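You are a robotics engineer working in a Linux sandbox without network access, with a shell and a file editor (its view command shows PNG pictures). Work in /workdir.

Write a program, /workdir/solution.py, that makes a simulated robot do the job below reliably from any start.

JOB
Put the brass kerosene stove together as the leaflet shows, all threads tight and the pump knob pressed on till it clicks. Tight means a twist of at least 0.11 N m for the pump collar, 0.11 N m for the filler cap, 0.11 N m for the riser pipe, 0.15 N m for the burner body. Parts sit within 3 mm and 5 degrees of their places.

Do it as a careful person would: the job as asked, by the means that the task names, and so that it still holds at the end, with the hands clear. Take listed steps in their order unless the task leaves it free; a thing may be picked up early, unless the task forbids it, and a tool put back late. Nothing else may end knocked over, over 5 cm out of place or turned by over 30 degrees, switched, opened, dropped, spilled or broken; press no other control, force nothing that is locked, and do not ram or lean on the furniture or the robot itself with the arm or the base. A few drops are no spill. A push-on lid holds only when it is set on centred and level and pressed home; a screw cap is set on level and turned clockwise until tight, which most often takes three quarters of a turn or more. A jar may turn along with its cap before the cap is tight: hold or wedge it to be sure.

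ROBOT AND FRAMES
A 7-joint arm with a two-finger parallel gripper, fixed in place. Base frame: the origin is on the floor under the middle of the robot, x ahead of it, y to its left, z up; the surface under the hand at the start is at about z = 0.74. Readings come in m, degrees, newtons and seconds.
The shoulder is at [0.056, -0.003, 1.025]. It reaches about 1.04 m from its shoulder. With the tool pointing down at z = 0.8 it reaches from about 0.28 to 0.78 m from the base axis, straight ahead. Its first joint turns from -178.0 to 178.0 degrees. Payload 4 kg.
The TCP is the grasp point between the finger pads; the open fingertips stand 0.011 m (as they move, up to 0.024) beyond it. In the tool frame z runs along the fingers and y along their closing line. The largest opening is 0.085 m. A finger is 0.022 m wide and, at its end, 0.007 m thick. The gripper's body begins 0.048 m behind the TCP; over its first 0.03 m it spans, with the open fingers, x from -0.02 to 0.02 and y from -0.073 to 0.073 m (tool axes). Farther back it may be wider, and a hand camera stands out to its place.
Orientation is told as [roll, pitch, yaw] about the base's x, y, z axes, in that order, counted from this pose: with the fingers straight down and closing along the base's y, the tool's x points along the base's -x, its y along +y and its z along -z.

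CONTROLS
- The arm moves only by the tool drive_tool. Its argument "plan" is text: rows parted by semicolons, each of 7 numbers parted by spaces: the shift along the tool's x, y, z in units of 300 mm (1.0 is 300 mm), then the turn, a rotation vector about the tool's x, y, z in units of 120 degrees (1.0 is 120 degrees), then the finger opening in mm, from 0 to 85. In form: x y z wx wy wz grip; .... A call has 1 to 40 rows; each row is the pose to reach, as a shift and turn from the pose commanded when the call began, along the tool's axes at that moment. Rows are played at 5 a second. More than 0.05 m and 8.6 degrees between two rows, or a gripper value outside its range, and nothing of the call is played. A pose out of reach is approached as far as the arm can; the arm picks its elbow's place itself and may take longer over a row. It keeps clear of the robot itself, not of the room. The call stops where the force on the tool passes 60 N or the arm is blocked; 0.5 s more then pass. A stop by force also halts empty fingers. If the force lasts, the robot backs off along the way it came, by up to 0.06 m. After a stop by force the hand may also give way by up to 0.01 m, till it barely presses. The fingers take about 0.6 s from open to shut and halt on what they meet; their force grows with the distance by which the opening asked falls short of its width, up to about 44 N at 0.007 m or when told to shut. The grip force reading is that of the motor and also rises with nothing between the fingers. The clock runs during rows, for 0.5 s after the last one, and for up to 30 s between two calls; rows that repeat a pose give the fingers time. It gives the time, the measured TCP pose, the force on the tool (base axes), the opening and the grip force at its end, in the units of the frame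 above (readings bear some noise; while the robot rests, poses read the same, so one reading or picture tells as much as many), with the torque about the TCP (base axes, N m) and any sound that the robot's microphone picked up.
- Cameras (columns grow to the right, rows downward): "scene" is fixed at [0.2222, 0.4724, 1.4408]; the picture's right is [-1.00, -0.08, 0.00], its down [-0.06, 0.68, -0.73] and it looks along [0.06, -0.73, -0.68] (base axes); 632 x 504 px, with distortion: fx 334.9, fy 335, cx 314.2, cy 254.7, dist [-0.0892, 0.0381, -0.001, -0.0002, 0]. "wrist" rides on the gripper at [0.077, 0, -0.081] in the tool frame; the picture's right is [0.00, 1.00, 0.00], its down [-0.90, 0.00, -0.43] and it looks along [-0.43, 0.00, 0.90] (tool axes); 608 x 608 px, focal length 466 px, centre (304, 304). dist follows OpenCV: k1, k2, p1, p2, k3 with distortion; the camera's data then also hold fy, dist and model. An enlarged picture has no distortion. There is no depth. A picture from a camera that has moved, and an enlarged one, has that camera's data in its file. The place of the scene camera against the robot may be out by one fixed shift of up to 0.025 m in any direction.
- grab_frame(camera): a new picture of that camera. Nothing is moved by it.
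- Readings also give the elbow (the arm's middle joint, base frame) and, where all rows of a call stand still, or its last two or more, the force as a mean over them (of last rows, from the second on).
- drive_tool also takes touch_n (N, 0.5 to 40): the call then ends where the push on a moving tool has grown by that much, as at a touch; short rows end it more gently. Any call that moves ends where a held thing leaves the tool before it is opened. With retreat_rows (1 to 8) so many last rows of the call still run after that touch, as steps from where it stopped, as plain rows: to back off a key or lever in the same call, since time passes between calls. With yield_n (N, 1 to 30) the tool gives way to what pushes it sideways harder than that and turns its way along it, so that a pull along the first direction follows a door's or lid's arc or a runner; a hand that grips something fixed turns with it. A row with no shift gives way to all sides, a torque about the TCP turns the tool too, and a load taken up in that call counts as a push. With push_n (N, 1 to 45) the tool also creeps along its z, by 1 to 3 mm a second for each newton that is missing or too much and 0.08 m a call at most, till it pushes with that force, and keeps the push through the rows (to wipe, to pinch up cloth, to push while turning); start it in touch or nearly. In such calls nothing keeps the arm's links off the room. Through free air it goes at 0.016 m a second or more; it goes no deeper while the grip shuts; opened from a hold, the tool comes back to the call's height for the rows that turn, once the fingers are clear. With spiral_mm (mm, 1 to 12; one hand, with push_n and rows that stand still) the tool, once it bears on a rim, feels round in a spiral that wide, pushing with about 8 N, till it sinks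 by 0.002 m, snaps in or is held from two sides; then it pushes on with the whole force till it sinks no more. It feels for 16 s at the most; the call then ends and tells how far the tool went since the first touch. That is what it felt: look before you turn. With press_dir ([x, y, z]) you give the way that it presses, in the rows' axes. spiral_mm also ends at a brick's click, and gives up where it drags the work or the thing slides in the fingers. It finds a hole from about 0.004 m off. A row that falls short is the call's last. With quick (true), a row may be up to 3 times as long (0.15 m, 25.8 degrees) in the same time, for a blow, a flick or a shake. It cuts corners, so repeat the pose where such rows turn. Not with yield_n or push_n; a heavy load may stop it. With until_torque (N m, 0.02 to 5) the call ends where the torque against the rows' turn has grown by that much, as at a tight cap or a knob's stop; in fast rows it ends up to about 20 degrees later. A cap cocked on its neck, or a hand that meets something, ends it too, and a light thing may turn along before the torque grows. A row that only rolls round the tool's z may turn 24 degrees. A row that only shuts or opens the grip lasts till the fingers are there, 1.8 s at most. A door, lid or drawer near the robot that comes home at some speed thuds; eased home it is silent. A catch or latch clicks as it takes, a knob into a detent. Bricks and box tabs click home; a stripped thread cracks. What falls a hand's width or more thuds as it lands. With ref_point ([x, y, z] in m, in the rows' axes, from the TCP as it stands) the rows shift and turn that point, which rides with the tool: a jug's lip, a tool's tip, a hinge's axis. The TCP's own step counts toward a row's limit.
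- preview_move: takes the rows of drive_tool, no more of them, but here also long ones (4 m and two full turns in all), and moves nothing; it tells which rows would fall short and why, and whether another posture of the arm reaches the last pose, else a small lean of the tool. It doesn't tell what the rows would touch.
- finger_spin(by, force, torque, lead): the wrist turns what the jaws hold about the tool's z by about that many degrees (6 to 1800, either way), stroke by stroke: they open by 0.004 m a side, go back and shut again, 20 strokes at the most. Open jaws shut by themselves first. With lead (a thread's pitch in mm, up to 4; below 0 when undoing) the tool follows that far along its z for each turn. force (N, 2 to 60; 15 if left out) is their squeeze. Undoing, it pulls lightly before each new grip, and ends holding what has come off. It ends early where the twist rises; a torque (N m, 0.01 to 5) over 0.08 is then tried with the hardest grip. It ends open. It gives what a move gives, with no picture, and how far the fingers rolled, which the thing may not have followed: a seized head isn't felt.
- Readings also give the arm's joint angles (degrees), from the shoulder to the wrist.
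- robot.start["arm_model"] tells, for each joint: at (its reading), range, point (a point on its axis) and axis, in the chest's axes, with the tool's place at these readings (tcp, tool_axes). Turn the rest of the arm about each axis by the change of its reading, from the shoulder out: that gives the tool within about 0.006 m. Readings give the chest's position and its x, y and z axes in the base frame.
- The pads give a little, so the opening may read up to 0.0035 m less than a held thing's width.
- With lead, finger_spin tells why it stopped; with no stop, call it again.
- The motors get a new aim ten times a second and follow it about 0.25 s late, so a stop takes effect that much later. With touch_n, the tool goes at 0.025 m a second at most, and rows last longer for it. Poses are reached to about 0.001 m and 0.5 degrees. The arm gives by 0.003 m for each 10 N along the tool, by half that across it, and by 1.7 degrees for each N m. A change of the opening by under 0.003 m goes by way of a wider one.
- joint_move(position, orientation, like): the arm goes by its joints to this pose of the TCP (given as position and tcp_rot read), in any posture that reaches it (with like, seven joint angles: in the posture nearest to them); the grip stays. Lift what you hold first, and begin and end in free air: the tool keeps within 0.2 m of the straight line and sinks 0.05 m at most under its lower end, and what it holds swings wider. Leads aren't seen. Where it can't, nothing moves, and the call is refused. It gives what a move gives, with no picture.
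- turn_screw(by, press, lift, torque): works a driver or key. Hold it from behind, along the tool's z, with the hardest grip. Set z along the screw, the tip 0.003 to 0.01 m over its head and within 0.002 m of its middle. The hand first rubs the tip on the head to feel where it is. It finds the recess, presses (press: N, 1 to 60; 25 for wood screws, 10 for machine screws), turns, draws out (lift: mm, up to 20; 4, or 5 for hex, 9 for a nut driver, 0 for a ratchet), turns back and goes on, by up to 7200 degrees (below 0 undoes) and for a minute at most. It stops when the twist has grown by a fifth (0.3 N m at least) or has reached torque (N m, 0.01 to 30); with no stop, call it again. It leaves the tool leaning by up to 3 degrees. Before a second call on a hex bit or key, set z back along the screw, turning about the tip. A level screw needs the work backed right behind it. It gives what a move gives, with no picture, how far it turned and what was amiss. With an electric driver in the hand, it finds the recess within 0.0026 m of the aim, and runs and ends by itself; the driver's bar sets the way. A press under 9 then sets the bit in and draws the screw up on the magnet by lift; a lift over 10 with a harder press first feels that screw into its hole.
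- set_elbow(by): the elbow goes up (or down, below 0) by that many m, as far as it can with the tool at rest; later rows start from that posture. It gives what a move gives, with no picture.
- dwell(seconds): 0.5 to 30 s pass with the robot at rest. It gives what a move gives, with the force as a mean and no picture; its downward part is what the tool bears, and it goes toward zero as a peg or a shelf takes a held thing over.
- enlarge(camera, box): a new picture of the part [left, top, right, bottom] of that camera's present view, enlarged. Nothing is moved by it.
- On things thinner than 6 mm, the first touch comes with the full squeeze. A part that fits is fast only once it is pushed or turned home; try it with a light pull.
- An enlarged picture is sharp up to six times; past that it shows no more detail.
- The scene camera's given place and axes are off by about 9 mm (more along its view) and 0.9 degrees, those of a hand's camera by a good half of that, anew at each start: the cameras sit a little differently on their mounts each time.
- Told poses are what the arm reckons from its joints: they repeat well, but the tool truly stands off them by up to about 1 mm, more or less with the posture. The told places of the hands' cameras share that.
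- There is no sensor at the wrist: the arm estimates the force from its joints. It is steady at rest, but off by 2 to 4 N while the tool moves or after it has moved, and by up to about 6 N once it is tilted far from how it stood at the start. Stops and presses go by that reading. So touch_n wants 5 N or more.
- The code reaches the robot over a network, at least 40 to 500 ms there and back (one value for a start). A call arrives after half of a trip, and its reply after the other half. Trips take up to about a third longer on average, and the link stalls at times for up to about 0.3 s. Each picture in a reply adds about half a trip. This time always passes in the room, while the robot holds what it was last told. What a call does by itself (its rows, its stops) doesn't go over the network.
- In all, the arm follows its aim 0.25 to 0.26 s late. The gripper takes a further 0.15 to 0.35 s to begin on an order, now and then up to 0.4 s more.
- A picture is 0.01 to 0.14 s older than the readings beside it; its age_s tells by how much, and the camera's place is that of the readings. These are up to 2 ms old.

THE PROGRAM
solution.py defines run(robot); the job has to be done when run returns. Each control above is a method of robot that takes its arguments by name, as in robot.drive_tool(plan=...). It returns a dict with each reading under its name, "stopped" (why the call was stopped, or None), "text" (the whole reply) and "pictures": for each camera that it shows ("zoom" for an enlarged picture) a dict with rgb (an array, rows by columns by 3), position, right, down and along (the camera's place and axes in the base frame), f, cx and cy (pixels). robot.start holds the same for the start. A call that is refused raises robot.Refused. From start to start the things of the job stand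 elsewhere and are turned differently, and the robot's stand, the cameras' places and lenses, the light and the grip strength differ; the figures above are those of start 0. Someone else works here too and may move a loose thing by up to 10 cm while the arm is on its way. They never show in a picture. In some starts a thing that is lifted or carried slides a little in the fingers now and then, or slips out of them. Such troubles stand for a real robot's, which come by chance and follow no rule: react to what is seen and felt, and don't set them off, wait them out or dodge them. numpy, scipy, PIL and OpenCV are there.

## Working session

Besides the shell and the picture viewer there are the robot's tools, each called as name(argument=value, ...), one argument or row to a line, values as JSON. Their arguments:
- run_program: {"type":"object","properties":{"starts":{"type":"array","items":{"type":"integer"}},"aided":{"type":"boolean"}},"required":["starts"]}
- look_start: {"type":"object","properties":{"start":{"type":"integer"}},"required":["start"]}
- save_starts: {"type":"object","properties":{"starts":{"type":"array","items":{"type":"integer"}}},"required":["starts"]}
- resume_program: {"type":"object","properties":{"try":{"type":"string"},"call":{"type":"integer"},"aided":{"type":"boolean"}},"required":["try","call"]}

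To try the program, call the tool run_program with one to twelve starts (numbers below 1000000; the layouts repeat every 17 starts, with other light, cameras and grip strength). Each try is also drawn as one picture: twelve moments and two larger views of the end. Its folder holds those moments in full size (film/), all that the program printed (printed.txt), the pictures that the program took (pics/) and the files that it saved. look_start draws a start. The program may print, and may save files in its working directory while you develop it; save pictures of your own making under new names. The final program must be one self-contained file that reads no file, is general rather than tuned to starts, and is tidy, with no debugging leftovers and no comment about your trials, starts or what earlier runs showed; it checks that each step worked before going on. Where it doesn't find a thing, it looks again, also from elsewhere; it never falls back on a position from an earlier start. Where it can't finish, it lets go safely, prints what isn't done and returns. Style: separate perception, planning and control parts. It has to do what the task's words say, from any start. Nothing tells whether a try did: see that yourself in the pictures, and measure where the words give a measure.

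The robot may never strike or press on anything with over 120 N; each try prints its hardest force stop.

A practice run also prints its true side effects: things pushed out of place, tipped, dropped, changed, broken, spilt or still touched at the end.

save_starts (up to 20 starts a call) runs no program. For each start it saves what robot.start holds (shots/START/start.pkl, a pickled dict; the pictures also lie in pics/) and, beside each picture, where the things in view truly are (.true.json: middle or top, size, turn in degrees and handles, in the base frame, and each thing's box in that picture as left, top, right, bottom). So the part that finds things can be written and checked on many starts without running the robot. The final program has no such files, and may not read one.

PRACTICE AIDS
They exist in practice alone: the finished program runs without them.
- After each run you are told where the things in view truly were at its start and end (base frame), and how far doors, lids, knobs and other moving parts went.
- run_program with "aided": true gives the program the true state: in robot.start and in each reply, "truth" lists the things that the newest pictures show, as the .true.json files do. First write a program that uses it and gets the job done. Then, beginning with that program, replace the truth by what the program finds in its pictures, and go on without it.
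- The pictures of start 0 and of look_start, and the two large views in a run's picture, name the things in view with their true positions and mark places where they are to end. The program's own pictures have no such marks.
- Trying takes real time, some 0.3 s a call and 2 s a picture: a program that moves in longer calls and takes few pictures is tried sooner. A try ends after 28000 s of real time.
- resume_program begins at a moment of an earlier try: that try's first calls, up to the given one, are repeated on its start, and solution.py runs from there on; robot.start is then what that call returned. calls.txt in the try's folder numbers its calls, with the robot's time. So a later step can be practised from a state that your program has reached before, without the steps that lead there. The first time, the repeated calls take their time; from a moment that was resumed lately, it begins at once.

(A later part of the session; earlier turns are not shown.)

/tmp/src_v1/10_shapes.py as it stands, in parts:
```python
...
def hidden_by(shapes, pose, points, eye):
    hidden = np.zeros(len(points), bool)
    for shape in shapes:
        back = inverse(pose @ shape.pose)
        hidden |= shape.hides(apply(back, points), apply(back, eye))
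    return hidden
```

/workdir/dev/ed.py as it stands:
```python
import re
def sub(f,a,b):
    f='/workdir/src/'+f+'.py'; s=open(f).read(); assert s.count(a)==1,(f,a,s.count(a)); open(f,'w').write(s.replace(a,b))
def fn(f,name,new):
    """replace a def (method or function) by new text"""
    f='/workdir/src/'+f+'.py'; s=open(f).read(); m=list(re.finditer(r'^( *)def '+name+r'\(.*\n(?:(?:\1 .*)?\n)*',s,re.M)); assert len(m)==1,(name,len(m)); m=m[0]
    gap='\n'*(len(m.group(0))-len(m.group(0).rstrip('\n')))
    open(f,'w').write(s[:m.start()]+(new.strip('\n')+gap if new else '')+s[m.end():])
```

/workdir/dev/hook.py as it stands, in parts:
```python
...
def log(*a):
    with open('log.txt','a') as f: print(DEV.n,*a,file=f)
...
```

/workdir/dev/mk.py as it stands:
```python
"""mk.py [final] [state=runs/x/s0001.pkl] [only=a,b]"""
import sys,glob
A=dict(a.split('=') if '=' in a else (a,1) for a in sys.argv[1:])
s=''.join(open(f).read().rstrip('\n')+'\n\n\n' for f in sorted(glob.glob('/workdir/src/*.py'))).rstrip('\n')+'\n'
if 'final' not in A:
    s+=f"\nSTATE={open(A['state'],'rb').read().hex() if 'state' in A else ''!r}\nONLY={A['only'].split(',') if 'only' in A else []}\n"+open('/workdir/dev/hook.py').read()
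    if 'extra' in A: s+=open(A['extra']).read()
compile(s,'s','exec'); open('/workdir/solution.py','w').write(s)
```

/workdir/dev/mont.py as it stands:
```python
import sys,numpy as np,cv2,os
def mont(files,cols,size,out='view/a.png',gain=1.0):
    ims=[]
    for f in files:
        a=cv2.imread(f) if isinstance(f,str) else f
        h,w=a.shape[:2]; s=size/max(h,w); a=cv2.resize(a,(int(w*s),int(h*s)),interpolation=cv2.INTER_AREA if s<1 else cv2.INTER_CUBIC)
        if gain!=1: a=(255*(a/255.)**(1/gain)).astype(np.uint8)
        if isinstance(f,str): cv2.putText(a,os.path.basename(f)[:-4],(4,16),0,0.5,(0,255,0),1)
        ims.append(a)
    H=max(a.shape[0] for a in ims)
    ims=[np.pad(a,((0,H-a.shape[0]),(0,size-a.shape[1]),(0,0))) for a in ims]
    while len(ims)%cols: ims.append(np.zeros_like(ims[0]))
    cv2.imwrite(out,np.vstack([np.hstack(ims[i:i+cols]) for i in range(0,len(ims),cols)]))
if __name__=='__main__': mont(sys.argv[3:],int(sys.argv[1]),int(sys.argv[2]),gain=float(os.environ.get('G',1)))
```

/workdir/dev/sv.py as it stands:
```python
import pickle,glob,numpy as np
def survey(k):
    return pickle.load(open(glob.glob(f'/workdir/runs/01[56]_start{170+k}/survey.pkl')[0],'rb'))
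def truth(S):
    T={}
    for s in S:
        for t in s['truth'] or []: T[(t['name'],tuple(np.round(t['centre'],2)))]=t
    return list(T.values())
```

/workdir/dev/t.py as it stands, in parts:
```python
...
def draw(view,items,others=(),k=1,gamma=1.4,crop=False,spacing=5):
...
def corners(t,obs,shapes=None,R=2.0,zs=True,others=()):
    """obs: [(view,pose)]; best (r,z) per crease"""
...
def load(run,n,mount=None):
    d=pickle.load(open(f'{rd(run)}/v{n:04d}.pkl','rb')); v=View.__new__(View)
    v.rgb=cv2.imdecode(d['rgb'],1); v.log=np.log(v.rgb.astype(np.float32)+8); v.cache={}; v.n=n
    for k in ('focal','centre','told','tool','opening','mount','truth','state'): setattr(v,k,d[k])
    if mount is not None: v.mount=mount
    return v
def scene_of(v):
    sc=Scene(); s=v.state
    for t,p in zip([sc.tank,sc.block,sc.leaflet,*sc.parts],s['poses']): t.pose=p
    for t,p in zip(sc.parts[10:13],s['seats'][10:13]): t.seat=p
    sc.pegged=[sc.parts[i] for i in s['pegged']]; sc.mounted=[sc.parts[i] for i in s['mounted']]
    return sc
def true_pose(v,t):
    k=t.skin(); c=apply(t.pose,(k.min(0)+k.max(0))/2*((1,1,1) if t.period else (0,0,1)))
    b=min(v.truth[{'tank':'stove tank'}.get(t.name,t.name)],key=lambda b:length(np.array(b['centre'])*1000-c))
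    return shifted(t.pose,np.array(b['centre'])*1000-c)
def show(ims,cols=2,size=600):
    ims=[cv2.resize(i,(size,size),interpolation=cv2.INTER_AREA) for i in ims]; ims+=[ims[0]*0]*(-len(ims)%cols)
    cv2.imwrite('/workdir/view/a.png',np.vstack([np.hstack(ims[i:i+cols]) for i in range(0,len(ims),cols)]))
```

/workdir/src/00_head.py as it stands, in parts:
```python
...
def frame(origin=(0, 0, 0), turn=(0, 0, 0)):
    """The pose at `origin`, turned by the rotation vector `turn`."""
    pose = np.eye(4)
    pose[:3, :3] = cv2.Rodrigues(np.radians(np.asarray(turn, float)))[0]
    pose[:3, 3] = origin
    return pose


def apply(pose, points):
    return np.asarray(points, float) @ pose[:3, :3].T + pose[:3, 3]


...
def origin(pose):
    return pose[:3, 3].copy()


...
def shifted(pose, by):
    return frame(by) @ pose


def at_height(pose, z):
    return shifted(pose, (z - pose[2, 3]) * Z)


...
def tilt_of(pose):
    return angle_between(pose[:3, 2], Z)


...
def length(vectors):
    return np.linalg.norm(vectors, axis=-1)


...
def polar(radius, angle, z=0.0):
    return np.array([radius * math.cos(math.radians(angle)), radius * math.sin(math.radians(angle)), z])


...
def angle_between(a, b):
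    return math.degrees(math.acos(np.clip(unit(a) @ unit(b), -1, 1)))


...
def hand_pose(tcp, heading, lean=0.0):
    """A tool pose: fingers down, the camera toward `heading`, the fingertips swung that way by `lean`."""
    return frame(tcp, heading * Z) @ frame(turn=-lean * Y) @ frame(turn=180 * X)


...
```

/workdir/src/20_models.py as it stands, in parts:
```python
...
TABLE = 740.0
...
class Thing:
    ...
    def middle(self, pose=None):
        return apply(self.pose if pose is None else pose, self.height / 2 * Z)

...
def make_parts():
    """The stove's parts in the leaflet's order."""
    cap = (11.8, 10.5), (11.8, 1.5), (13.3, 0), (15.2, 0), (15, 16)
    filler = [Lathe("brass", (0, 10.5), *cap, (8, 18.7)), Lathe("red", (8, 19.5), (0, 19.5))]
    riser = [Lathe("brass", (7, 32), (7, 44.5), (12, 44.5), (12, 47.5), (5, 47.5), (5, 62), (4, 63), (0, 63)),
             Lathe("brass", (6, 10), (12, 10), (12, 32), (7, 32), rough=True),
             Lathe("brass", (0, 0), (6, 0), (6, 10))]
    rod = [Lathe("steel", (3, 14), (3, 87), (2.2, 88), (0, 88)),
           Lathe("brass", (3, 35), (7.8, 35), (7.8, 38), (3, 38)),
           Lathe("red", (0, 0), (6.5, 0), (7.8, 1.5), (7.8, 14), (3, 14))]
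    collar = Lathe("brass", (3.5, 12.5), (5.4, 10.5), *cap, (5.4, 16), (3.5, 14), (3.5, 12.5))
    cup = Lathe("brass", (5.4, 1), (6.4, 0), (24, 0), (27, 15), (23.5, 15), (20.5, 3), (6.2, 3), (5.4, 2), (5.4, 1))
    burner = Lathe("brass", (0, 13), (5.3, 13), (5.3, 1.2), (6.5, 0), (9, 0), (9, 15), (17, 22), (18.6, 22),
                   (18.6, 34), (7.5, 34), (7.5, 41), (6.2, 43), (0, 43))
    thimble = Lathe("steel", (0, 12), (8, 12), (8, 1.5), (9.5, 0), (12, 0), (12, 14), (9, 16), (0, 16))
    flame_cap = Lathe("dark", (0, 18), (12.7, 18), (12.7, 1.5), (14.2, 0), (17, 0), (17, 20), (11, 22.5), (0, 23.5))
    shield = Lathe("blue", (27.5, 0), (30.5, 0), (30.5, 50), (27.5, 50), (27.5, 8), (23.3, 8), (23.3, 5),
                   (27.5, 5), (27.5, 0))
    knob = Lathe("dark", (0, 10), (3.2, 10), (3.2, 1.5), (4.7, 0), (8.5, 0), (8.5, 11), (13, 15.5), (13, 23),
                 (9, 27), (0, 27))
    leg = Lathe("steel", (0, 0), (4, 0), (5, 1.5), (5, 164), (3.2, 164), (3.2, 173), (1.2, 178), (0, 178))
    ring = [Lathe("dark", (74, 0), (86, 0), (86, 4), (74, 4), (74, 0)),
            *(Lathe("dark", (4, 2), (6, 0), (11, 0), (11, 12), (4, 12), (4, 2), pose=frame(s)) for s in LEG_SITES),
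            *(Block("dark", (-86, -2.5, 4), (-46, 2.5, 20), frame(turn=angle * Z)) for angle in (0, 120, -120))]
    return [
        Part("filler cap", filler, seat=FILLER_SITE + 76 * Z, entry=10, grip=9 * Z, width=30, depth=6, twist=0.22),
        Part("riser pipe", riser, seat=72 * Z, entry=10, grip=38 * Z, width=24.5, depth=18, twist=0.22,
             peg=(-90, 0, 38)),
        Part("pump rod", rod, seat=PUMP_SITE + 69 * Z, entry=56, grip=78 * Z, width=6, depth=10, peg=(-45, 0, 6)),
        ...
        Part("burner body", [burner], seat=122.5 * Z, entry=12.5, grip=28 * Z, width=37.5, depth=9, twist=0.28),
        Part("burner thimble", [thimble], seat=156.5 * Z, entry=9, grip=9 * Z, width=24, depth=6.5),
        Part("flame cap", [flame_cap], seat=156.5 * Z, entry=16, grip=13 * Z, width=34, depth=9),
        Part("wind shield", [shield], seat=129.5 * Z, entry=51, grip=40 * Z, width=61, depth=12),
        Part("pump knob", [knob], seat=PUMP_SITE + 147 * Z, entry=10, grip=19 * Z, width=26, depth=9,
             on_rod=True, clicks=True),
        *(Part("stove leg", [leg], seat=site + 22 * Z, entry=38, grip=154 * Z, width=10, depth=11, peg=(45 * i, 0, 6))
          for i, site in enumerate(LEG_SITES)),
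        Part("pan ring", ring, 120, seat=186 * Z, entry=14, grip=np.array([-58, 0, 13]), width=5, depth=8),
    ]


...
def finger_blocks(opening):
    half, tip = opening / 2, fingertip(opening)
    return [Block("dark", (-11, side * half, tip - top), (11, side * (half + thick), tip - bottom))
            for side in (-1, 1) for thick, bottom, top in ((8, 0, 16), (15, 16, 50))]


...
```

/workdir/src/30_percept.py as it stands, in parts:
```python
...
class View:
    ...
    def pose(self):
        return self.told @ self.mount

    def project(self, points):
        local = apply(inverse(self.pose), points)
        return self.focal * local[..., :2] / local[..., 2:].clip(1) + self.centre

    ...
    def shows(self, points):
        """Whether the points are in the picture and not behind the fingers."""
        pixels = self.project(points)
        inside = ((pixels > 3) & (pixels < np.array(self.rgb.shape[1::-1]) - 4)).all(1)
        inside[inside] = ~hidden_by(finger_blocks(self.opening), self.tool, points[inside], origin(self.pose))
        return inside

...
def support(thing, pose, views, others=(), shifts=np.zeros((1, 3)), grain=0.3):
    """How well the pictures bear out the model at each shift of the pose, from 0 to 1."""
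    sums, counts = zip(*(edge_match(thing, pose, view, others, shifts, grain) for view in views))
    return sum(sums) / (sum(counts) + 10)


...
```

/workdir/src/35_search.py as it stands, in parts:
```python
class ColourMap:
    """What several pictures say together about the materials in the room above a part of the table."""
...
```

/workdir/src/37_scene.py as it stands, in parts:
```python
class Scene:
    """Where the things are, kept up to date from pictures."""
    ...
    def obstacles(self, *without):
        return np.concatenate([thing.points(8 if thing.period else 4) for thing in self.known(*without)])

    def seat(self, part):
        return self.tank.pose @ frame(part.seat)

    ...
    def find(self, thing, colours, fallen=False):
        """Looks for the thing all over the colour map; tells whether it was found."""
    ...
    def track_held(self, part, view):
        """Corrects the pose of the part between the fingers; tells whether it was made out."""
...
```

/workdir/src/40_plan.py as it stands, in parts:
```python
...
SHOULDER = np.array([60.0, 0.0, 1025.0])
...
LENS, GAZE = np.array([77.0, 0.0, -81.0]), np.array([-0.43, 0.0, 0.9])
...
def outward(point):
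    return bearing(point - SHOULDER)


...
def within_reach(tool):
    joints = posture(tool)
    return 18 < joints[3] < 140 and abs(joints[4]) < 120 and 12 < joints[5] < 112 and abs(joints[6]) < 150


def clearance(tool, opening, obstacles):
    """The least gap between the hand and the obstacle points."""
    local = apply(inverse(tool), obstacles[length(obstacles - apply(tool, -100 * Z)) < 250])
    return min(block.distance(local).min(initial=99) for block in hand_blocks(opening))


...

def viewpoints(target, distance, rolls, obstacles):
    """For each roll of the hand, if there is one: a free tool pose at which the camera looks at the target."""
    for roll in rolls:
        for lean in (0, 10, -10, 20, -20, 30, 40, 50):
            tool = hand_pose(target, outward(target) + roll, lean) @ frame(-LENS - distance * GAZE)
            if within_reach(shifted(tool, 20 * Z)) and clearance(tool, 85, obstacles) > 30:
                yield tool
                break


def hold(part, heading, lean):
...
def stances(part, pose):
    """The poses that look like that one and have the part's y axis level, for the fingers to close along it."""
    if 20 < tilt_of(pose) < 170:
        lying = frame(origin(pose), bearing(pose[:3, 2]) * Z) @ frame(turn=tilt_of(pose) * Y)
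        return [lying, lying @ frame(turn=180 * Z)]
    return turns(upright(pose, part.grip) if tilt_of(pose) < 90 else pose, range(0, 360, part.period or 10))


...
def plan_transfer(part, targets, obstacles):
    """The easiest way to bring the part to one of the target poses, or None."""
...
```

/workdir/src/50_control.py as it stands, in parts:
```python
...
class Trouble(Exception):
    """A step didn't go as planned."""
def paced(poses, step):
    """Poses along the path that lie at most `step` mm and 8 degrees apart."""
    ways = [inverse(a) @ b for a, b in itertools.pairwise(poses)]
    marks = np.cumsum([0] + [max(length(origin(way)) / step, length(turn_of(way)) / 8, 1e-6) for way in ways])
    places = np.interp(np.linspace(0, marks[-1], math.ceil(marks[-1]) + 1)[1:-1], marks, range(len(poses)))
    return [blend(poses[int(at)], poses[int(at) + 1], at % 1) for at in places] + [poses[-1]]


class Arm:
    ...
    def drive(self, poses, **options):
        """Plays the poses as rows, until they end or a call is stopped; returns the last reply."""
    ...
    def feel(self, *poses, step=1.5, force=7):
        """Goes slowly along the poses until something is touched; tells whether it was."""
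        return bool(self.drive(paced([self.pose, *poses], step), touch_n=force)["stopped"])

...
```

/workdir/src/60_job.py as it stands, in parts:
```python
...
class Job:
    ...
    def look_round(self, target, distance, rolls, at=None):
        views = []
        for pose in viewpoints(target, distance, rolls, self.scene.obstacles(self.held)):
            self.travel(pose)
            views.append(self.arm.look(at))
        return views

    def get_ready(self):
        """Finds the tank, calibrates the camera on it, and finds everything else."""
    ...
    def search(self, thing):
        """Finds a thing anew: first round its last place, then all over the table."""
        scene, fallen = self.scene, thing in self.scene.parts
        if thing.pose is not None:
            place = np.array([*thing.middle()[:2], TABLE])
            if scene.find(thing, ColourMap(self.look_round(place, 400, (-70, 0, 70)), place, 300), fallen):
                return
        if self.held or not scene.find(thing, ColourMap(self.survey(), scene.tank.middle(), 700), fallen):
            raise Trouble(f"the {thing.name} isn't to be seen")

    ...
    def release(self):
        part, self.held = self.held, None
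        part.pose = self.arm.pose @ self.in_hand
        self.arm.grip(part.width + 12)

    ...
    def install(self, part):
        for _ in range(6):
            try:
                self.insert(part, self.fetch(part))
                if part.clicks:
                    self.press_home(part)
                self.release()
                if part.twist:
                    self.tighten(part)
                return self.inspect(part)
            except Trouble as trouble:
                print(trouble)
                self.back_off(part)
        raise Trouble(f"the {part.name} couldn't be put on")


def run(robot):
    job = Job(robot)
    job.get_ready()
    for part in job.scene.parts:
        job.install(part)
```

View /workdir/view/a.png

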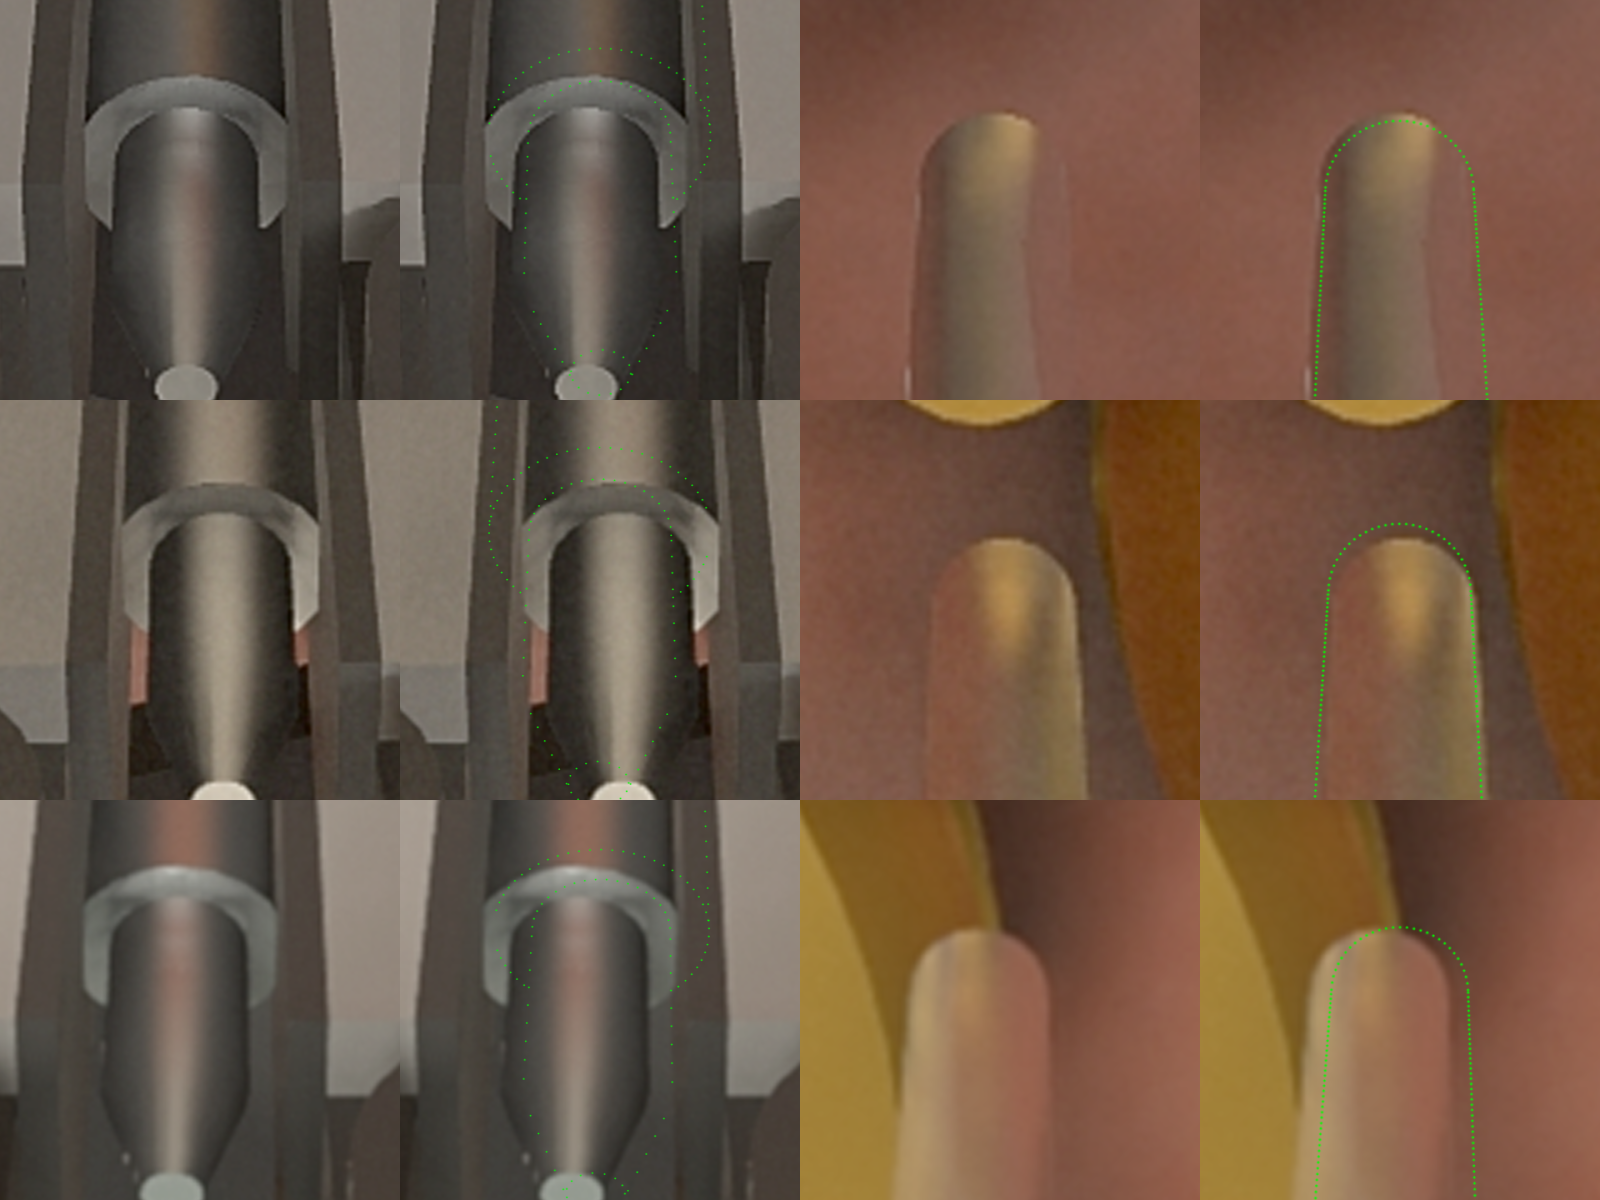

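```bash
cd /workdir && export OMP_NUM_THREADS=1 && cat > /tmp/e.py <<'E'
import sys; sys.path.append('dev')
from ed import *
sub('20_models','(5, 164), (3.2, 164), (3.2, 173), (1.2, 178), (0, 178)','(5, 166), (3.2, 166), (3.2, 172), (1.2, 178), (0, 178)')
sub('20_models','(12, 0), (12, 14), (9, 16)','(11.85, 0), (11.85, 13.5), (9, 16)')
sub('20_models','seat=186 * Z, entry=14','seat=187 * Z, entry=13')
E
python3 /tmp/e.py; cat > dev/l2.py <<'E'
exec(open('/workdir/dev/t.py').read())
for name in sys.argv[1:]:
  obs=[]
  for d in sorted(glob.glob('runs/024_*')):
    for l in open(d+'/log.txt'):
        m=re.match(r'(\d+)  < track_(held) ('+name+')',l)
        if not m: continue
        v=load(d[5:],int(m[1])); sc=scene_of(v); P=[p for p in sc.parts if p.name==m[3]]; p=min(P,key=lambda p:length((p.middle()-origin(v.tool))[:2]))
        p0=p.pose; T=true_pose(v,p); sc.track_held(p,v); R=v.tool[:3,:3]
        print(d[5:],m[1],'foot d',(origin(p.pose)-origin(p0))@R,'mid err',(p.middle()-p.middle(T))@R,'prior err',(p.middle(p0)-p.middle(T))@R,'%.2f'%support(p,p.pose,[v])[0]); obs.append((v,p.pose))
  corners(p,obs,R=1.0)
E
python3 dev/l2.py "stove leg" "pump rod" "burner thimble"; grep -h -A3 "> press\|track_.* pan ring" runs/024_start1/log.txt | tail -12 | cut -c1-200
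```

```text
024_start1 266 foot d [ 0.64 -0.45 -1.12] mid err [ 0.87 -0.46 -1.02] prior err [0.14 0.11 0.1 ] 0.59
024_start1 284 foot d [-1.12 -0.51  1.8 ] mid err [-0.3  -0.66  1.9 ] prior err [ 0.88 -0.02  0.1 ] 0.71
024_start1 301 foot d [-1.08 -0.03  1.29] mid err [-0.28 -0.63  1.57] prior err [ 0.86 -0.32  0.29] 0.62
024_start2 264 foot d [-0.51  0.72  3.2 ] mid err [-1.28  0.7   2.9 ] prior err [-0.6  -0.25 -0.3 ] 0.74
024_start2 281 foot d [-0.72  0.14  2.05] mid err [-0.84  0.87  1.45] prior err [-0.07  0.58 -0.6 ] 0.57
024_start2 300 foot d [0.   1.   1.09] mid err [-0.52  0.41  1.7 ] prior err [-0.53 -0.66  0.6 ] 0.65
024_start5 256 foot d [-0.87 -0.25  0.93] mid err [ 0.21 -1.1   1.13] prior err [ 1.05 -0.4   0.2 ] 0.66
024_start5 273 foot d [-0.1  -0.91  0.02] mid err [ 0.99 -1.74  0.22] prior err [ 1.03 -0.42  0.2 ] 0.66
024_start5 291 foot d [ 0.39 -0.36 -0.13] mid err [ 1.74 -0.5  -0.73] prior err [ 1.35  0.32 -0.6 ] 0.67
024_start7 243 foot d [0.75 1.03 0.7 ] mid err [-1.36  0.82  1.21] prior err [-2.14 -0.28  0.51] 0.48
024_start7 260 foot d [0.88 1.18 0.11] mid err [-0.98  0.68 -0.49] prior err [-1.82 -0.68 -0.6 ] 0.72
024_start7 280 foot d [-0.73  0.57  2.77] mid err [-2.39  0.61  2.98] prior err [-1.17 -0.24  0.21] 0.61
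024_start8 263 foot d [-1.31 -0.41  0.86] mid err [-0.17 -1.11  0.46] prior err [ 1.07 -0.09 -0.4 ] 0.68
024_start8 283 foot d [-1.55 -1.66 -0.25] mid err [ 0.22 -1.25  0.36] prior err [1.34 0.13 0.61] 0.69
024_start8 303 foot d [-1.06 -1.5  -0.13] mid err [-0.52 -1.22 -0.13] prior err [ 0.16  0.21 -0.  ] 0.72
stove leg 0 (1.2,178)->(1.25,179.0) 0.77 (3.2,166)->(3.25,166.1) 0.64 (5,1.5)->(5.00,1.5) 0.59 (5,166)->(5.00,166.0) 0.59
024_start1 99 foot d [-0.9   0.31  0.86] mid err [-0.88 -1.18  1.56] prior err [ 0.42 -0.71  0.69] 0.54
024_start2 96 foot d [-0.09  1.02  0.41] mid err [-0.91  0.56  0.22] prior err [-0.18 -1.08 -0.2 ] 0.66
024_start4 96 foot d [ 1.04  0.65 -2.02] mid err [-1.13  1.09 -1.53] prior err [-1.81  0.57  0.49] 0.58
024_start5 103 foot d [-1.52 -0.92 -0.07] mid err [-0.07 -1.68  0.34] prior err [ 1.04 -0.16  0.4 ] 0.53
024_start7 89 foot d [-1.37  0.94  1.85] mid err [-2.2   1.11  1.65] prior err [-0.93 -0.15 -0.2 ] 0.57
024_start8 95 foot d [-1.17 -1.99 -0.43] mid err [-1.35 -0.6  -0.23] prior err [-0.16  1.05  0.2 ] 0.56
pump rod 0 (2.2,88)->(2.65,87.3) 0.37 (3,14)->(2.70,13.3) 0.30 (3,87)->(2.65,87.4) 0.41
pump rod 1 (3,38)->(3.05,38.4) 0.51 (7.8,35)->(7.60,34.5) 0.59 (7.8,38)->(7.65,38.5) 0.59
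pump rod 2 (3,14)->(2.70,13.3) 0.30 (7.8,1.5)->(7.80,-0.5) 0.45 (7.8,14)->(8.15,14.2) 0.46
024_start1 187 foot d [ 0.48 -0.67 -0.34] mid err [ 0.13 -0.96 -0.44] prior err [-0.35 -0.29 -0.1 ] 0.80
024_start2 183 foot d [ 0.29  0.95 -0.3 ] mid err [0.18 0.36 0.09] prior err [-0.11 -0.59  0.39] 0.80
024_start5 186 foot d [-0.05 -1.11 -0.32] mid err [ 0.78 -1.09 -0.22] prior err [0.84 0.01 0.1 ] 0.79
024_start7 168 foot d [-0.73  1.4  -0.56] mid err [-1.15  1.02 -0.12] prior err [-0.42 -0.38  0.44] 0.83
024_start8 190 foot d [-0.48 -1.33 -0.4 ] mid err [-0.82 -1.11 -0.19] prior err [-0.34  0.22  0.21] 0.82
burner thimble 0 (9,16)->(9.00,16.0) 0.65 (11.85,0)->(11.75,-0.8) 0.53 (11.85,13.5)->(11.85,13.5) 0.60
319  < track_held pan ring True [513.4 194.3 974.8] d [-1.   1.  -0.7] sup 0.81 v[319] err [16.4  4.3 -0.2] tilt 0.4/0 1.3s
319  < track tank True [513.3 194.  740. ] d [-0.3 -0.   0. ] sup 0.77 v[318, 319] err [0.4 1.1 1.5] tilt 0.0/0 0.3s
319 > insert pan ring
320    . drive  893.6 [ 454.8  213.9 1006.3] [ -0.2  26.2 160.8] F [ 3.2 -2.6 -5.1] w 5.9 j [ 17. -75.] 
--
325  < track_mounted pan ring True [512.4 193.9 926.9] d [-0.6 -0.2 -0.2] sup 0.83 v[325] err [16.3  4.8 -0.1] tilt 0.1/0 0.3s
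```

```bash
cd /workdir && export OMP_NUM_THREADS=1 && cat > /tmp/e.py <<'E'
import sys; sys.path.append('dev')
from ed import *
sub('20_models','(5, 166), (3.2, 166), (3.2, 172), (1.2, 178)','(5, 165), (3.25, 165), (3.25, 172), (1.25, 178)')
E
python3 /tmp/e.py; python3 dev/l2.py "stove leg" | cut -c1-140; cat > dev/l1.py <<'E'
exec(open('/workdir/dev/t.py').read())
I=[]
for r,n in (('24_1',99),('24_7',89),('24_8',95)):
    v=load(r,n); sc=scene_of(v); p=sc.rod; sc.track_held(p,v); T=p.pose
    for z,h in ((82,90),(20,90)):
        u=v.project(apply(T,z*Z)); k=3
        for items in ([],[(p,T)]):
            im=draw(v,items,k=k,spacing=2); I.append(cv2.getRectSubPix(im,(2*h*k,2*h*k),tuple((u+.5)*k)))
show(I,4,380)
E
python3 dev/l1.py
```

```text
024_start1 266 foot d [ 0.89 -0.44 -2.09] mid err [ 0.98 -0.46 -1.99] prior err [0.14 0.11 0.1 ] 0.63
024_start1 284 foot d [-0.67 -0.54  0.21] mid err [ 0.13 -0.67  0.3 ] prior err [ 0.88 -0.02  0.1 ] 0.76
024_start1 301 foot d [-0.77 -0.05  0.23] mid err [-0.15 -0.63  0.52] prior err [ 0.86 -0.32  0.29] 0.67
024_start2 264 foot d [0.18 0.71 1.13] mid err [-0.52  0.69  0.82] prior err [-0.6  -0.25 -0.3 ] 0.76
024_start2 281 foot d [-0.4   0.14  0.96] mid err [-0.7   0.88  0.36] prior err [-0.07  0.58 -0.6 ] 0.60
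024_start2 300 foot d [0.32 1.02 0.05] mid err [-0.39  0.41  0.65] prior err [-0.53 -0.66  0.6 ] 0.70
024_start5 256 foot d [-0.62 -0.26 -0.08] mid err [ 0.32 -1.1   0.12] prior err [ 1.05 -0.4   0.2 ] 0.72
024_start5 273 foot d [ 0.18 -0.98 -0.93] mid err [ 1.11 -1.73 -0.73] prior err [ 1.03 -0.42  0.2 ] 0.72
024_start5 291 foot d [ 0.64 -0.35 -1.08] mid err [ 1.85 -0.51 -1.68] prior err [ 1.35  0.32 -0.6 ] 0.75
024_start7 243 foot d [ 1.14  1.04 -0.74] mid err [-0.97  0.83 -0.23] prior err [-2.14 -0.28  0.51] 0.52
024_start7 260 foot d [ 1.13  1.19 -0.82] mid err [-0.88  0.69 -1.42] prior err [-1.82 -0.68 -0.6 ] 0.78
024_start7 280 foot d [ 0.09  0.51 -0.17] mid err [-1.13  0.62  0.04] prior err [-1.17 -0.24  0.21] 0.66
024_start8 263 foot d [-0.81 -0.69 -1.  ] mid err [ 0.5  -1.09 -1.4 ] prior err [ 1.07 -0.09 -0.4 ] 0.70
024_start8 283 foot d [-1.35 -1.67 -0.83] mid err [ 0.08 -1.26 -0.23] prior err [1.34 0.13 0.61] 0.73
024_start8 303 foot d [-0.8  -1.5  -1.06] mid err [-0.41 -1.21 -1.06] prior err [ 0.16  0.21 -0.  ] 0.74
stove leg 0 (1.25,178)->(1.25,178.0) 0.85 (3.25,165)->(3.20,165.0) 0.66 (5,1.5)->(4.95,1.3) 0.59 (5,165)->(5.00,165.0) 0.59
```

View /workdir/view/a.png

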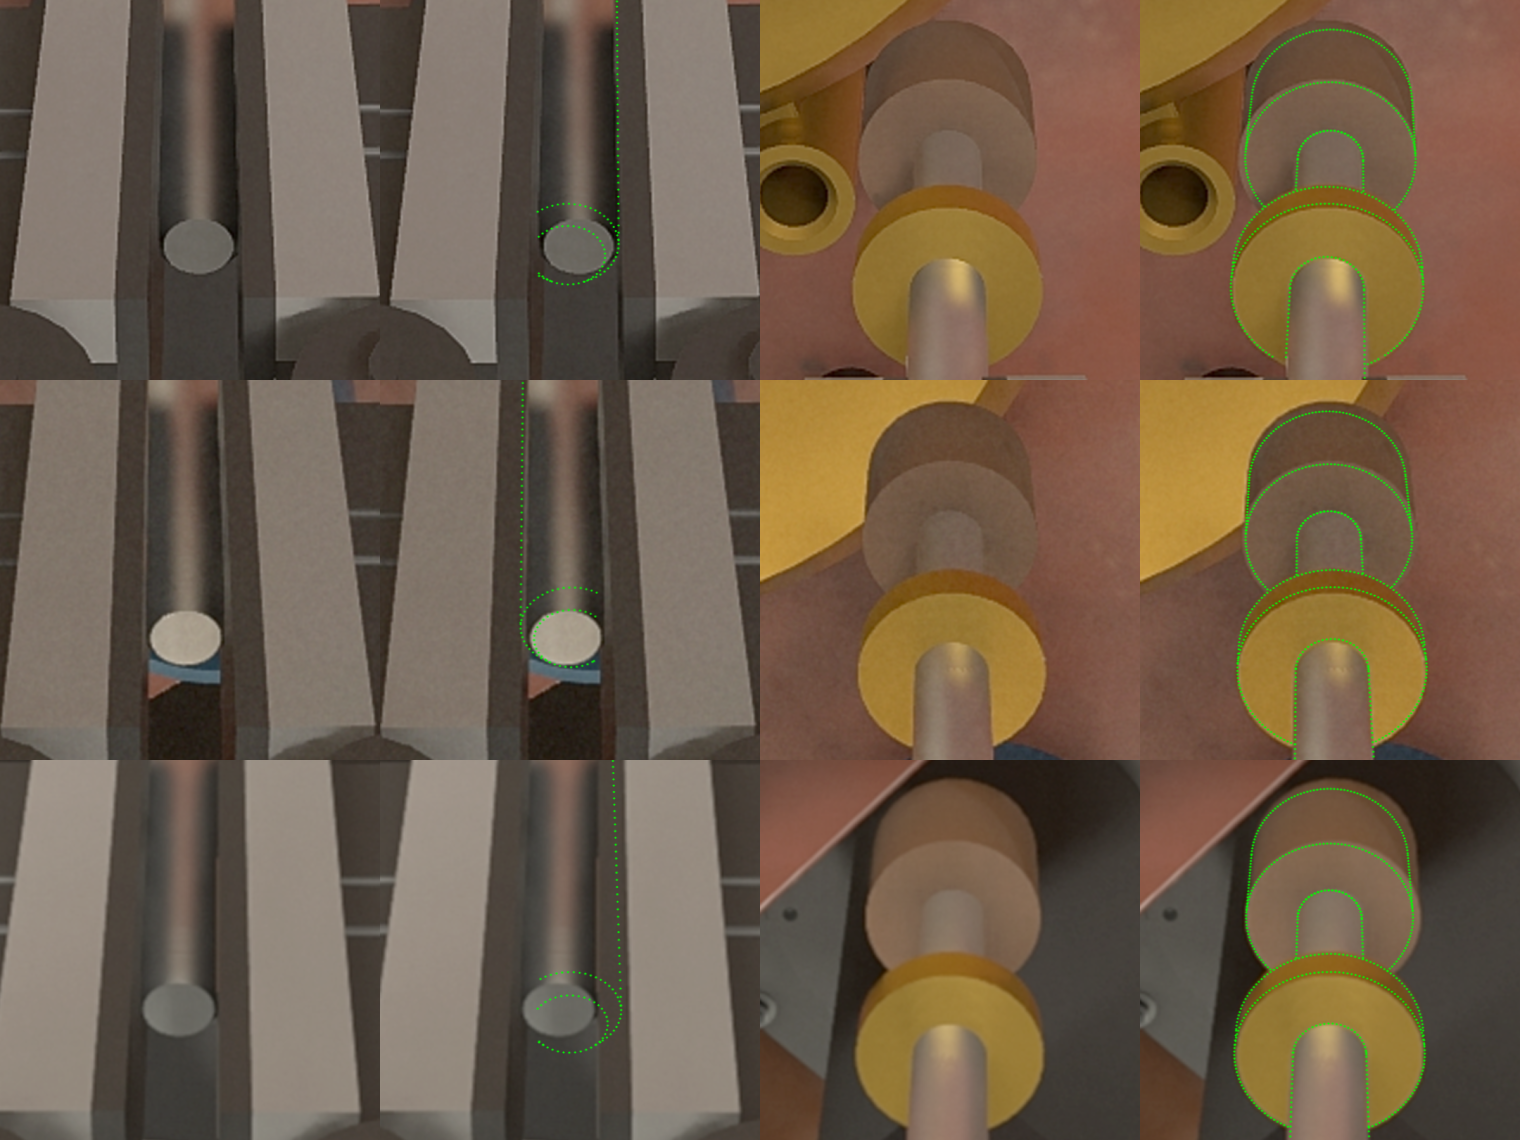

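```bash
cd /workdir && export OMP_NUM_THREADS=1 && cat > /tmp/e.py <<'E'
import sys; sys.path.append('dev')
from ed import *
sub('20_models','(3, 14), (3, 87), (2.2, 88), (0, 88)','(3, 14), (3, 86.5), (2.55, 88), (0, 88)')
sub('20_models','(0, 0), (6.5, 0), (7.8, 1.5), (7.8, 14), (3, 14)','(0, 0), (8, 0), (8, 14), (3, 14)')
sub('30_percept','~hidden_by(finger_blocks(self.opening), self.tool,','~hidden_by(finger_blocks(self.opening + 3), self.tool,')
E
python3 /tmp/e.py; python3 dev/l2.py "pump rod" "riser pipe" "spirit cup" "burner body" | cut -c1-260; python3 dev/h1.py 24 | cut -c1-120
```

```text
024_start1 99 foot d [-0.34 -0.1  -0.1 ] mid err [-0.41 -1.03  0.6 ] prior err [ 0.42 -0.71  0.69] 0.65
024_start2 96 foot d [-0.16  1.41 -0.2 ] mid err [-0.48  0.47 -0.4 ] prior err [-0.18 -1.08 -0.2 ] 0.70
024_start4 96 foot d [ 0.16  0.83 -0.87] mid err [-1.96  0.91 -0.38] prior err [-1.81  0.57  0.49] 0.65
024_start5 103 foot d [-0.88 -1.52 -0.38] mid err [-0.02 -1.27  0.02] prior err [ 1.04 -0.16  0.4 ] 0.62
024_start7 89 foot d [-0.64  1.17  0.95] mid err [-2.11  0.97  0.75] prior err [-0.93 -0.15 -0.2 ] 0.67
024_start8 95 foot d [-0.7  -1.72 -1.19] mid err [-0.92 -0.48 -0.99] prior err [-0.16  1.05  0.2 ] 0.70
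pump rod 0 (2.55,88)->(2.05,86.6) 0.55 (3,14)->(3.00,14.1) 0.31
pump rod 1 (3,38)->(3.05,38.2) 0.49 (7.8,35)->(7.60,34.4) 0.58 (7.8,38)->(7.65,38.3) 0.58
pump rod 2 (3,14)->(3.00,14.1) 0.31 (8,0)->(8.10,0.3) 0.61 (8,14)->(8.10,14.1) 0.53
024_start1 72 foot d [-0.05 -0.84  0.21] mid err [ 0.65 -0.4   0.21] prior err [0.7  0.44 0.  ] 0.70
024_start2 76 foot d [ 0.6   0.79 -0.  ] mid err [ 0.3  0.7 -0.1] prior err [-0.3  -0.08 -0.1 ] 0.60
024_start4 74 foot d [-0.46  0.81  4.15] mid err [-0.97  0.49  0.35] prior err [-0.52 -0.31 -3.8 ] 0.61
024_start5 77 foot d [-0.51 -1.07  0.26] mid err [ 0.32 -1.25  0.77] prior err [ 0.83 -0.19  0.5 ] 0.62
024_start7 68 foot d [-0.22  1.52  0.11] mid err [-1.77  0.81  0.01] prior err [-1.55 -0.7  -0.1 ] 0.62
024_start8 73 foot d [-0.95 -1.65  0.12] mid err [-0.87 -0.77  0.02] prior err [ 0.08  0.88 -0.09] 0.65
riser pipe 0 (4,63)->(4.00,63.5) 0.86 (5,47.5)->(4.90,48.1) 0.83 (5,62)->(4.00,63.5) 0.84 (7,32)->(7.00,32.4) 0.63 (12,44.5)->(11.85,44.2) 0.67 (12,47.5)->(12.00,47.5) 0.64
riser pipe 1 (7,32)->(7.00,32.4) 0.63 (12,10)->(11.50,10.5) 0.49 (12,32)->(11.35,32.2) 0.50
riser pipe 2 (6,0)->(5.00,-0.7) 0.60
024_start1 141 foot d [ 0.41 -0.11 -0.08] mid err [ 0.7  -0.14  0.12] prior err [ 0.29 -0.02  0.2 ] 0.51
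024_start2 138 foot d [-0.35  1.31  0.02] mid err [-0.31  0.31 -0.37] prior err [ 0.04 -1.01 -0.4 ] 0.57
024_start5 145 foot d [-0.1  -0.7   0.18] mid err [ 0.68 -1.32  0.58] prior err [ 0.79 -0.61  0.4 ] 0.47
024_start7 130 foot d [-0.98  0.98  0.06] mid err [-1.72 -0.33  0.66] prior err [-0.74 -1.3   0.6 ] 0.46
024_start8 138 foot d [ 0.13 -1.14  0.1 ] mid err [-0.87 -0.78  0.59] prior err [-1.    0.36  0.5 ] 0.61
spirit cup 0 (5.4,1)->(5.35,1.1) 0.79 (5.4,2)->(5.35,2.9) 0.59 (6.2,3)->(5.35,2.9) 0.59 (20.5,3)->(20.95,3.9) 0.43 (23.5,15)->(23.45,15.0) 0.69 (24,0)->(23.55,0.0) 0.70 (27,15)->(27.05,15.0) 0.47
024_start1 161 foot d [ 0.68 -0.05  0.36] mid err [ 0.68 -0.78  0.35] prior err [-0.   -0.73 -0.  ] 0.52
024_start2 155 foot d [-0.54  1.12  1.44] mid err [-0.18  0.94  1.29] prior err [ 0.36 -0.18 -0.15] 0.57
024_start5 162 foot d [-0.44 -1.5   0.9 ] mid err [ 0.36 -1.66  0.4 ] prior err [ 0.8  -0.16 -0.5 ] 0.49
024_start7 147 foot d [-0.06  1.33  0.05] mid err [-0.27  0.88  0.15] prior err [-0.22 -0.44  0.1 ] 0.50
024_start8 157 foot d [-0.01 -1.26 -0.05] mid err [-0.24 -0.66  0.45] prior err [-0.23  0.61  0.5 ] 0.53
burner body 0 (6.2,43)->(6.20,43.7) 0.42 (7.5,34)->(7.45,33.7) 0.60 (7.5,41)->(7.60,39.5) 0.45 (9,0)->(8.80,0.6) 0.65 (18.6,22)->(18.85,22.5) 0.42 (18.6,34)->(18.60,33.9) 0.49
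filler cap     held med [-0.02  0.11 -0.09  0.    0.82] sd [0.38 1.17 0.25] min 0.75 | seated off 0.8 tilt 0.0 sup 0.70 
riser pipe     held med [-0.34 -0.03  0.16  0.    0.62] sd [0.48 1.16 1.5 ] min 0.60 | seated off 0.6 tilt 0.0 sup 0.54 
pump rod       held med [-0.49  0.36 -0.29  0.64  0.66] sd [0.36 1.25 0.67] min 0.62 | seated off 0.0 tilt 1.7 sup 0.58 
pump collar    held med [ 0.18 -0.52 -0.11  0.    0.82] sd [0.35 0.95 0.52] min 0.79 | seated off 0.8 tilt 0.0 sup 0.69 
spirit cup     held med [-0.1  -0.11  0.06  0.    0.51] sd [0.47 0.94 0.09] min 0.46 | seated off 0.8 tilt 0.0 sup 0.62 
burner body    held med [-0.06 -0.05  0.36  0.    0.52] sd [0.43 1.17 0.56] min 0.49 | seated off 0.6 tilt 0.0 sup 0.55 
burner thimble held med [-0.08 -0.66 -0.31  0.    0.79] sd [0.46 1.11 0.1 ] min 0.77 | seated off 0.4 tilt 0.0 sup 0.82 
flame cap      held med [-0.2  -0.95 -0.16  0.    0.75] sd [0.55 1.14 0.55] min 0.65 | seated off 0.4 tilt 0.0 sup 0.81 
wind shield    held med [-0.43 -0.6   0.05  0.    0.67] sd [0.86 1.1  0.19] min 0.61 | seated off 1.5 tilt 0.0 sup 0.77 
pump knob      held med [ 0.08  0.23 -0.08  0.    0.74] sd [0.65 0.96 0.23] min 0.68 | seated off 1.4 tilt 0.0 sup 0.73 
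stove leg      held med [ 0.1  -0.28 -0.75  0.18  0.71] sd [0.76 0.86 0.82] min 0.54 | seated off 0.0 tilt 0.5 sup 0.59 
pan ring       held med [-1.44 -0.63  0.06  0.67  0.79] sd [0. 0. 0.] min 0.79 | seated off 1.0 tilt 0.0 sup 0.80 wrong 
```

```bash
cd /workdir && export OMP_NUM_THREADS=1 && python3 - <<'E'
import sys; sys.path.append('dev')
from ed import *
sub('20_models','(0, 0), (8, 0), (8, 14), (3, 14)','(0, 0), (8.1, 0), (8.1, 14), (3, 14)')
exec(open('/workdir/dev/t.py').read())
ob=np.array([[2000,0,0.]])
for r in (120,160,200,260,400,600,700,800,880,950):
    t=SHOULDER*(1,1,0)+polar(r,20,TABLE)
    print(r,[[round(180-tilt_of(p)) for p in viewpoints(t,400,[roll],ob)] for roll in (-70,0,70)])
E
cat > dev/p1.py <<'E'
exec(open('/workdir/dev/t.py').read())
for k in map(int,sys.argv[1:]):
    sc=Scene(); f=f'dev/cal/scene{k}.pkl'; TH=[sc.tank,sc.block,sc.leaflet,*sc.parts]
    for t,p in zip(TH,pickle.load(open(f,'rb'))): t.pose=p
    out=''; t0=time.time()
    for p in sc.parts:
        if p.pose is not None:
            ob=sc.obstacles(p); pl=plan_transfer(p,stances(p,sc.seat(p)),ob)
            if pl is None: out+=f' {p.name}:NONE{origin(p.pose)[:2].round()}'
            else:
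                a,b=pl.source@pl.grasp,pl.target@pl.grasp
                l=angle_between(a[:3,2],-Z); c=clearance(a,pl.opening,ob),clearance(b,p.width+12,ob)
                if l>1 or min(c)<6: out+=f' {p.name.split()[0][0]}{p.name.split()[1][:3]}:L{l:.0f},c{c[0]:.0f}/{c[1]:.0f}'
        else: out+=f' {p.name}?'
        p.pose=sc.seat(p)
    print(k,'tank r',round(length((origin(sc.tank.pose)-SHOULDER)[:2])),out,round(time.time()-t0),flush=True)
E
(python3 dev/p1.py 0 1 2 3 4 5 6 7 8 > /tmp/a.txt &  python3 dev/p1.py 9 10 11 12 13 14 15 16 > /tmp/b.txt; wait); cat /tmp/a.txt /tmp/b.txt
```

```text
120 [[0], [0], [0]]
160 [[0], [0], [0]]
200 [[0], [0], [0]]
260 [[0], [0], [0]]
400 [[0], [0], [0]]
600 [[0], [10], [0]]
700 [[30], [20], [30]]
800 [[], [30], []]
880 [[], [40], []]
950 [[], [40], []]
0 tank r 269  bthi:L8,c83/4 12
1 tank r 492  bthi:L8,c74/4 prin:L24,c99/26 15
2 tank r 514  bbod:L16,c54/9 bthi:L8,c65/4 pkno:L16,c99/11 prin:L24,c85/26 14
3 tank r 447  bthi:L8,c46/4 pkno:L8,c51/11 12
4 tank r 541  bthi:L24,c30/4 prin:L8,c83/22 10
5 tank r 513  bthi:L8,c17/4 prin:L32,c63/28 16
6 tank r 439  bthi:L8,c34/4 prin:L16,c99/18 12
7 tank r 467  bthi:L8,c86/4 prin:L8,c99/22 11
8 tank r 387  bthi:L8,c56/4 prin:L16,c99/18 12
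9 tank r 320  bthi:L8,c15/4 wshi:L16,c13/13 17
10 tank r 451  bthi:L8,c43/4 sleg:L8,c9/40 prin:L8,c99/19 15
11 tank r 408  bthi:L8,c64/4 fcap:L8,c28/8 pkno:L8,c22/8 16
12 tank r 506  bbod:L16,c99/9 bthi:L8,c41/4 fcap:L8,c21/8 prin:L40,c35/29 15
13 tank r 655  bthi:L8,c43/4 sleg:L8,c9/29 sleg:L16,c10/40 sleg:L24,c99/36 prin:L8,c99/19 17
14 tank r 479  fcap:L8,c47/10 scup:L8,c27/10 bthi:L8,c99/4 prin:L32,c99/28 13
15 tank r 445  bthi:L8,c77/4 pkno:L8,c69/8 prin:L8,c99/22 13
16 tank r 494  bthi:L8,c99/4 prin:L16,c99/18 12
```

```bash
cd /workdir && export OMP_NUM_THREADS=1 && python3 - <<'E'
import sys; sys.path.append('dev')
from ed import *
fn('40_plan','viewpoints','''
def viewpoints(target, distance, rolls, obstacles):
    """For about each roll of the hand, if there is one: a free tool pose at which the camera looks at the target."""
    for roll in rolls:
        for share, lean in itertools.product((1, 0.6, 0.3), (0, 10, -10, 20, -20, 30, 40, 50)):
            tool = hand_pose(target, outward(target) + share * roll, lean) @ frame(-LENS - distance * GAZE)
            if within_reach(shifted(tool, 20 * Z)) and clearance(tool, 85, obstacles) > 30:
                yield tool
                break
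''')
sub('60_job','''            if scene.find(thing, ColourMap(self.look_round(place, 400, (-70, 0, 70)), place, 300), fallen):
''','''            views = self.look_round(place, 400, (-70, 0, 70))
            if views and scene.find(thing, ColourMap(views, place, 300), fallen):
''')
sub('60_job','''        raise Trouble(f"the {part.name} couldn't be put on")
''','''        raise Trouble(f"the {part.name} couldn't be put on")

    def withdraw(self):
        """Lowers whatever is still held until it rests, lets go, and lifts the hand clear."""
        arm = self.arm
        if self.held:
            arm.feel(at_height(arm.pose, TABLE), step=4)
            self.release()
        arm.drive(paced([arm.pose, at_height(arm.pose, max(arm.pose[2, 3], TABLE + 330))], 20))
''')
fn('60_job','run','''
def run(robot):
    job = Job(robot)
    try:
        job.get_ready()
        for part in job.scene.parts:
            job.install(part)
        print("The stove is put together.")
    except Trouble as trouble:
        left = [part.name for part in job.scene.parts if part not in job.scene.mounted]
        print(f"Stopped, since {trouble}. Not put on: {', '.join(left)}.")
    finally:
        with contextlib.suppress(Trouble):
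            job.withdraw()
''')
E
python3 dev/mk.py; python3 - <<'E'
import json,glob,collections,numpy as np
S=collections.defaultdict(list)
for f in glob.glob('/workdir/shots/*/pics/*scene.true.json')+glob.glob('/workdir/shots/*/*scene.true.json'):
    d=json.load(open(f)); d=d if isinstance(d,list) else d.get('things',d)
    for t in d: S[t['name']].append((round(np.hypot(t['centre'][0]-.06,t['centre'][1]),2),round(np.degrees(np.arctan2(t['centre'][1],t['centre'][0]-.06))),t['foot_top_z'][1]))
for k,v in S.items(): v=np.array(v); print(k,len(v),v.min(0),v.max(0))
E
```

```text
stove tank 16 [  0.27  -41.      0.865] [ 0.55  52.     0.865]
pump rod 15 [  0.34  -10.      0.834] [ 0.59  77.     0.834]
spirit cup 15 [  0.36  -62.      0.755] [ 0.72  48.     0.755]
burner thimble 15 [  0.32  -63.      0.756] [ 0.83  17.     0.756]
flame cap 16 [  0.26  -24.      0.763] [ 0.66  88.     0.763]
wind shield 17 [  0.21 -32.     0.79] [ 0.68 69.    0.79]
stove leg 49 [ 0.32  -5.     0.924] [ 0.65  90.     0.924]
pan ring 17 [  0.69 -47.     0.76] [ 0.85 26.    0.76]
filler cap 15 [  0.32  -68.      0.759] [ 0.74  40.     0.759]
riser pipe 16 [  0.34  -15.      0.841] [ 0.57  72.     0.841]
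pump collar 15 [  0.39  -59.      0.756] [ 0.66  53.     0.756]
burner body 16 [  0.44  -68.      0.783] [ 0.76  48.     0.783]
pump knob 16 [  0.22  -60.      0.767] [ 0.77  23.     0.767]
idli plate 4 [  0.7   -68.      0.768] [ 0.77  -7.     0.768]
peg block 8 [0.33  3.    0.788] [ 0.58  81.     0.788]
leaflet 2 [ 0.61  -8.     1.005] [ 0.71  -2.     1.005]
```

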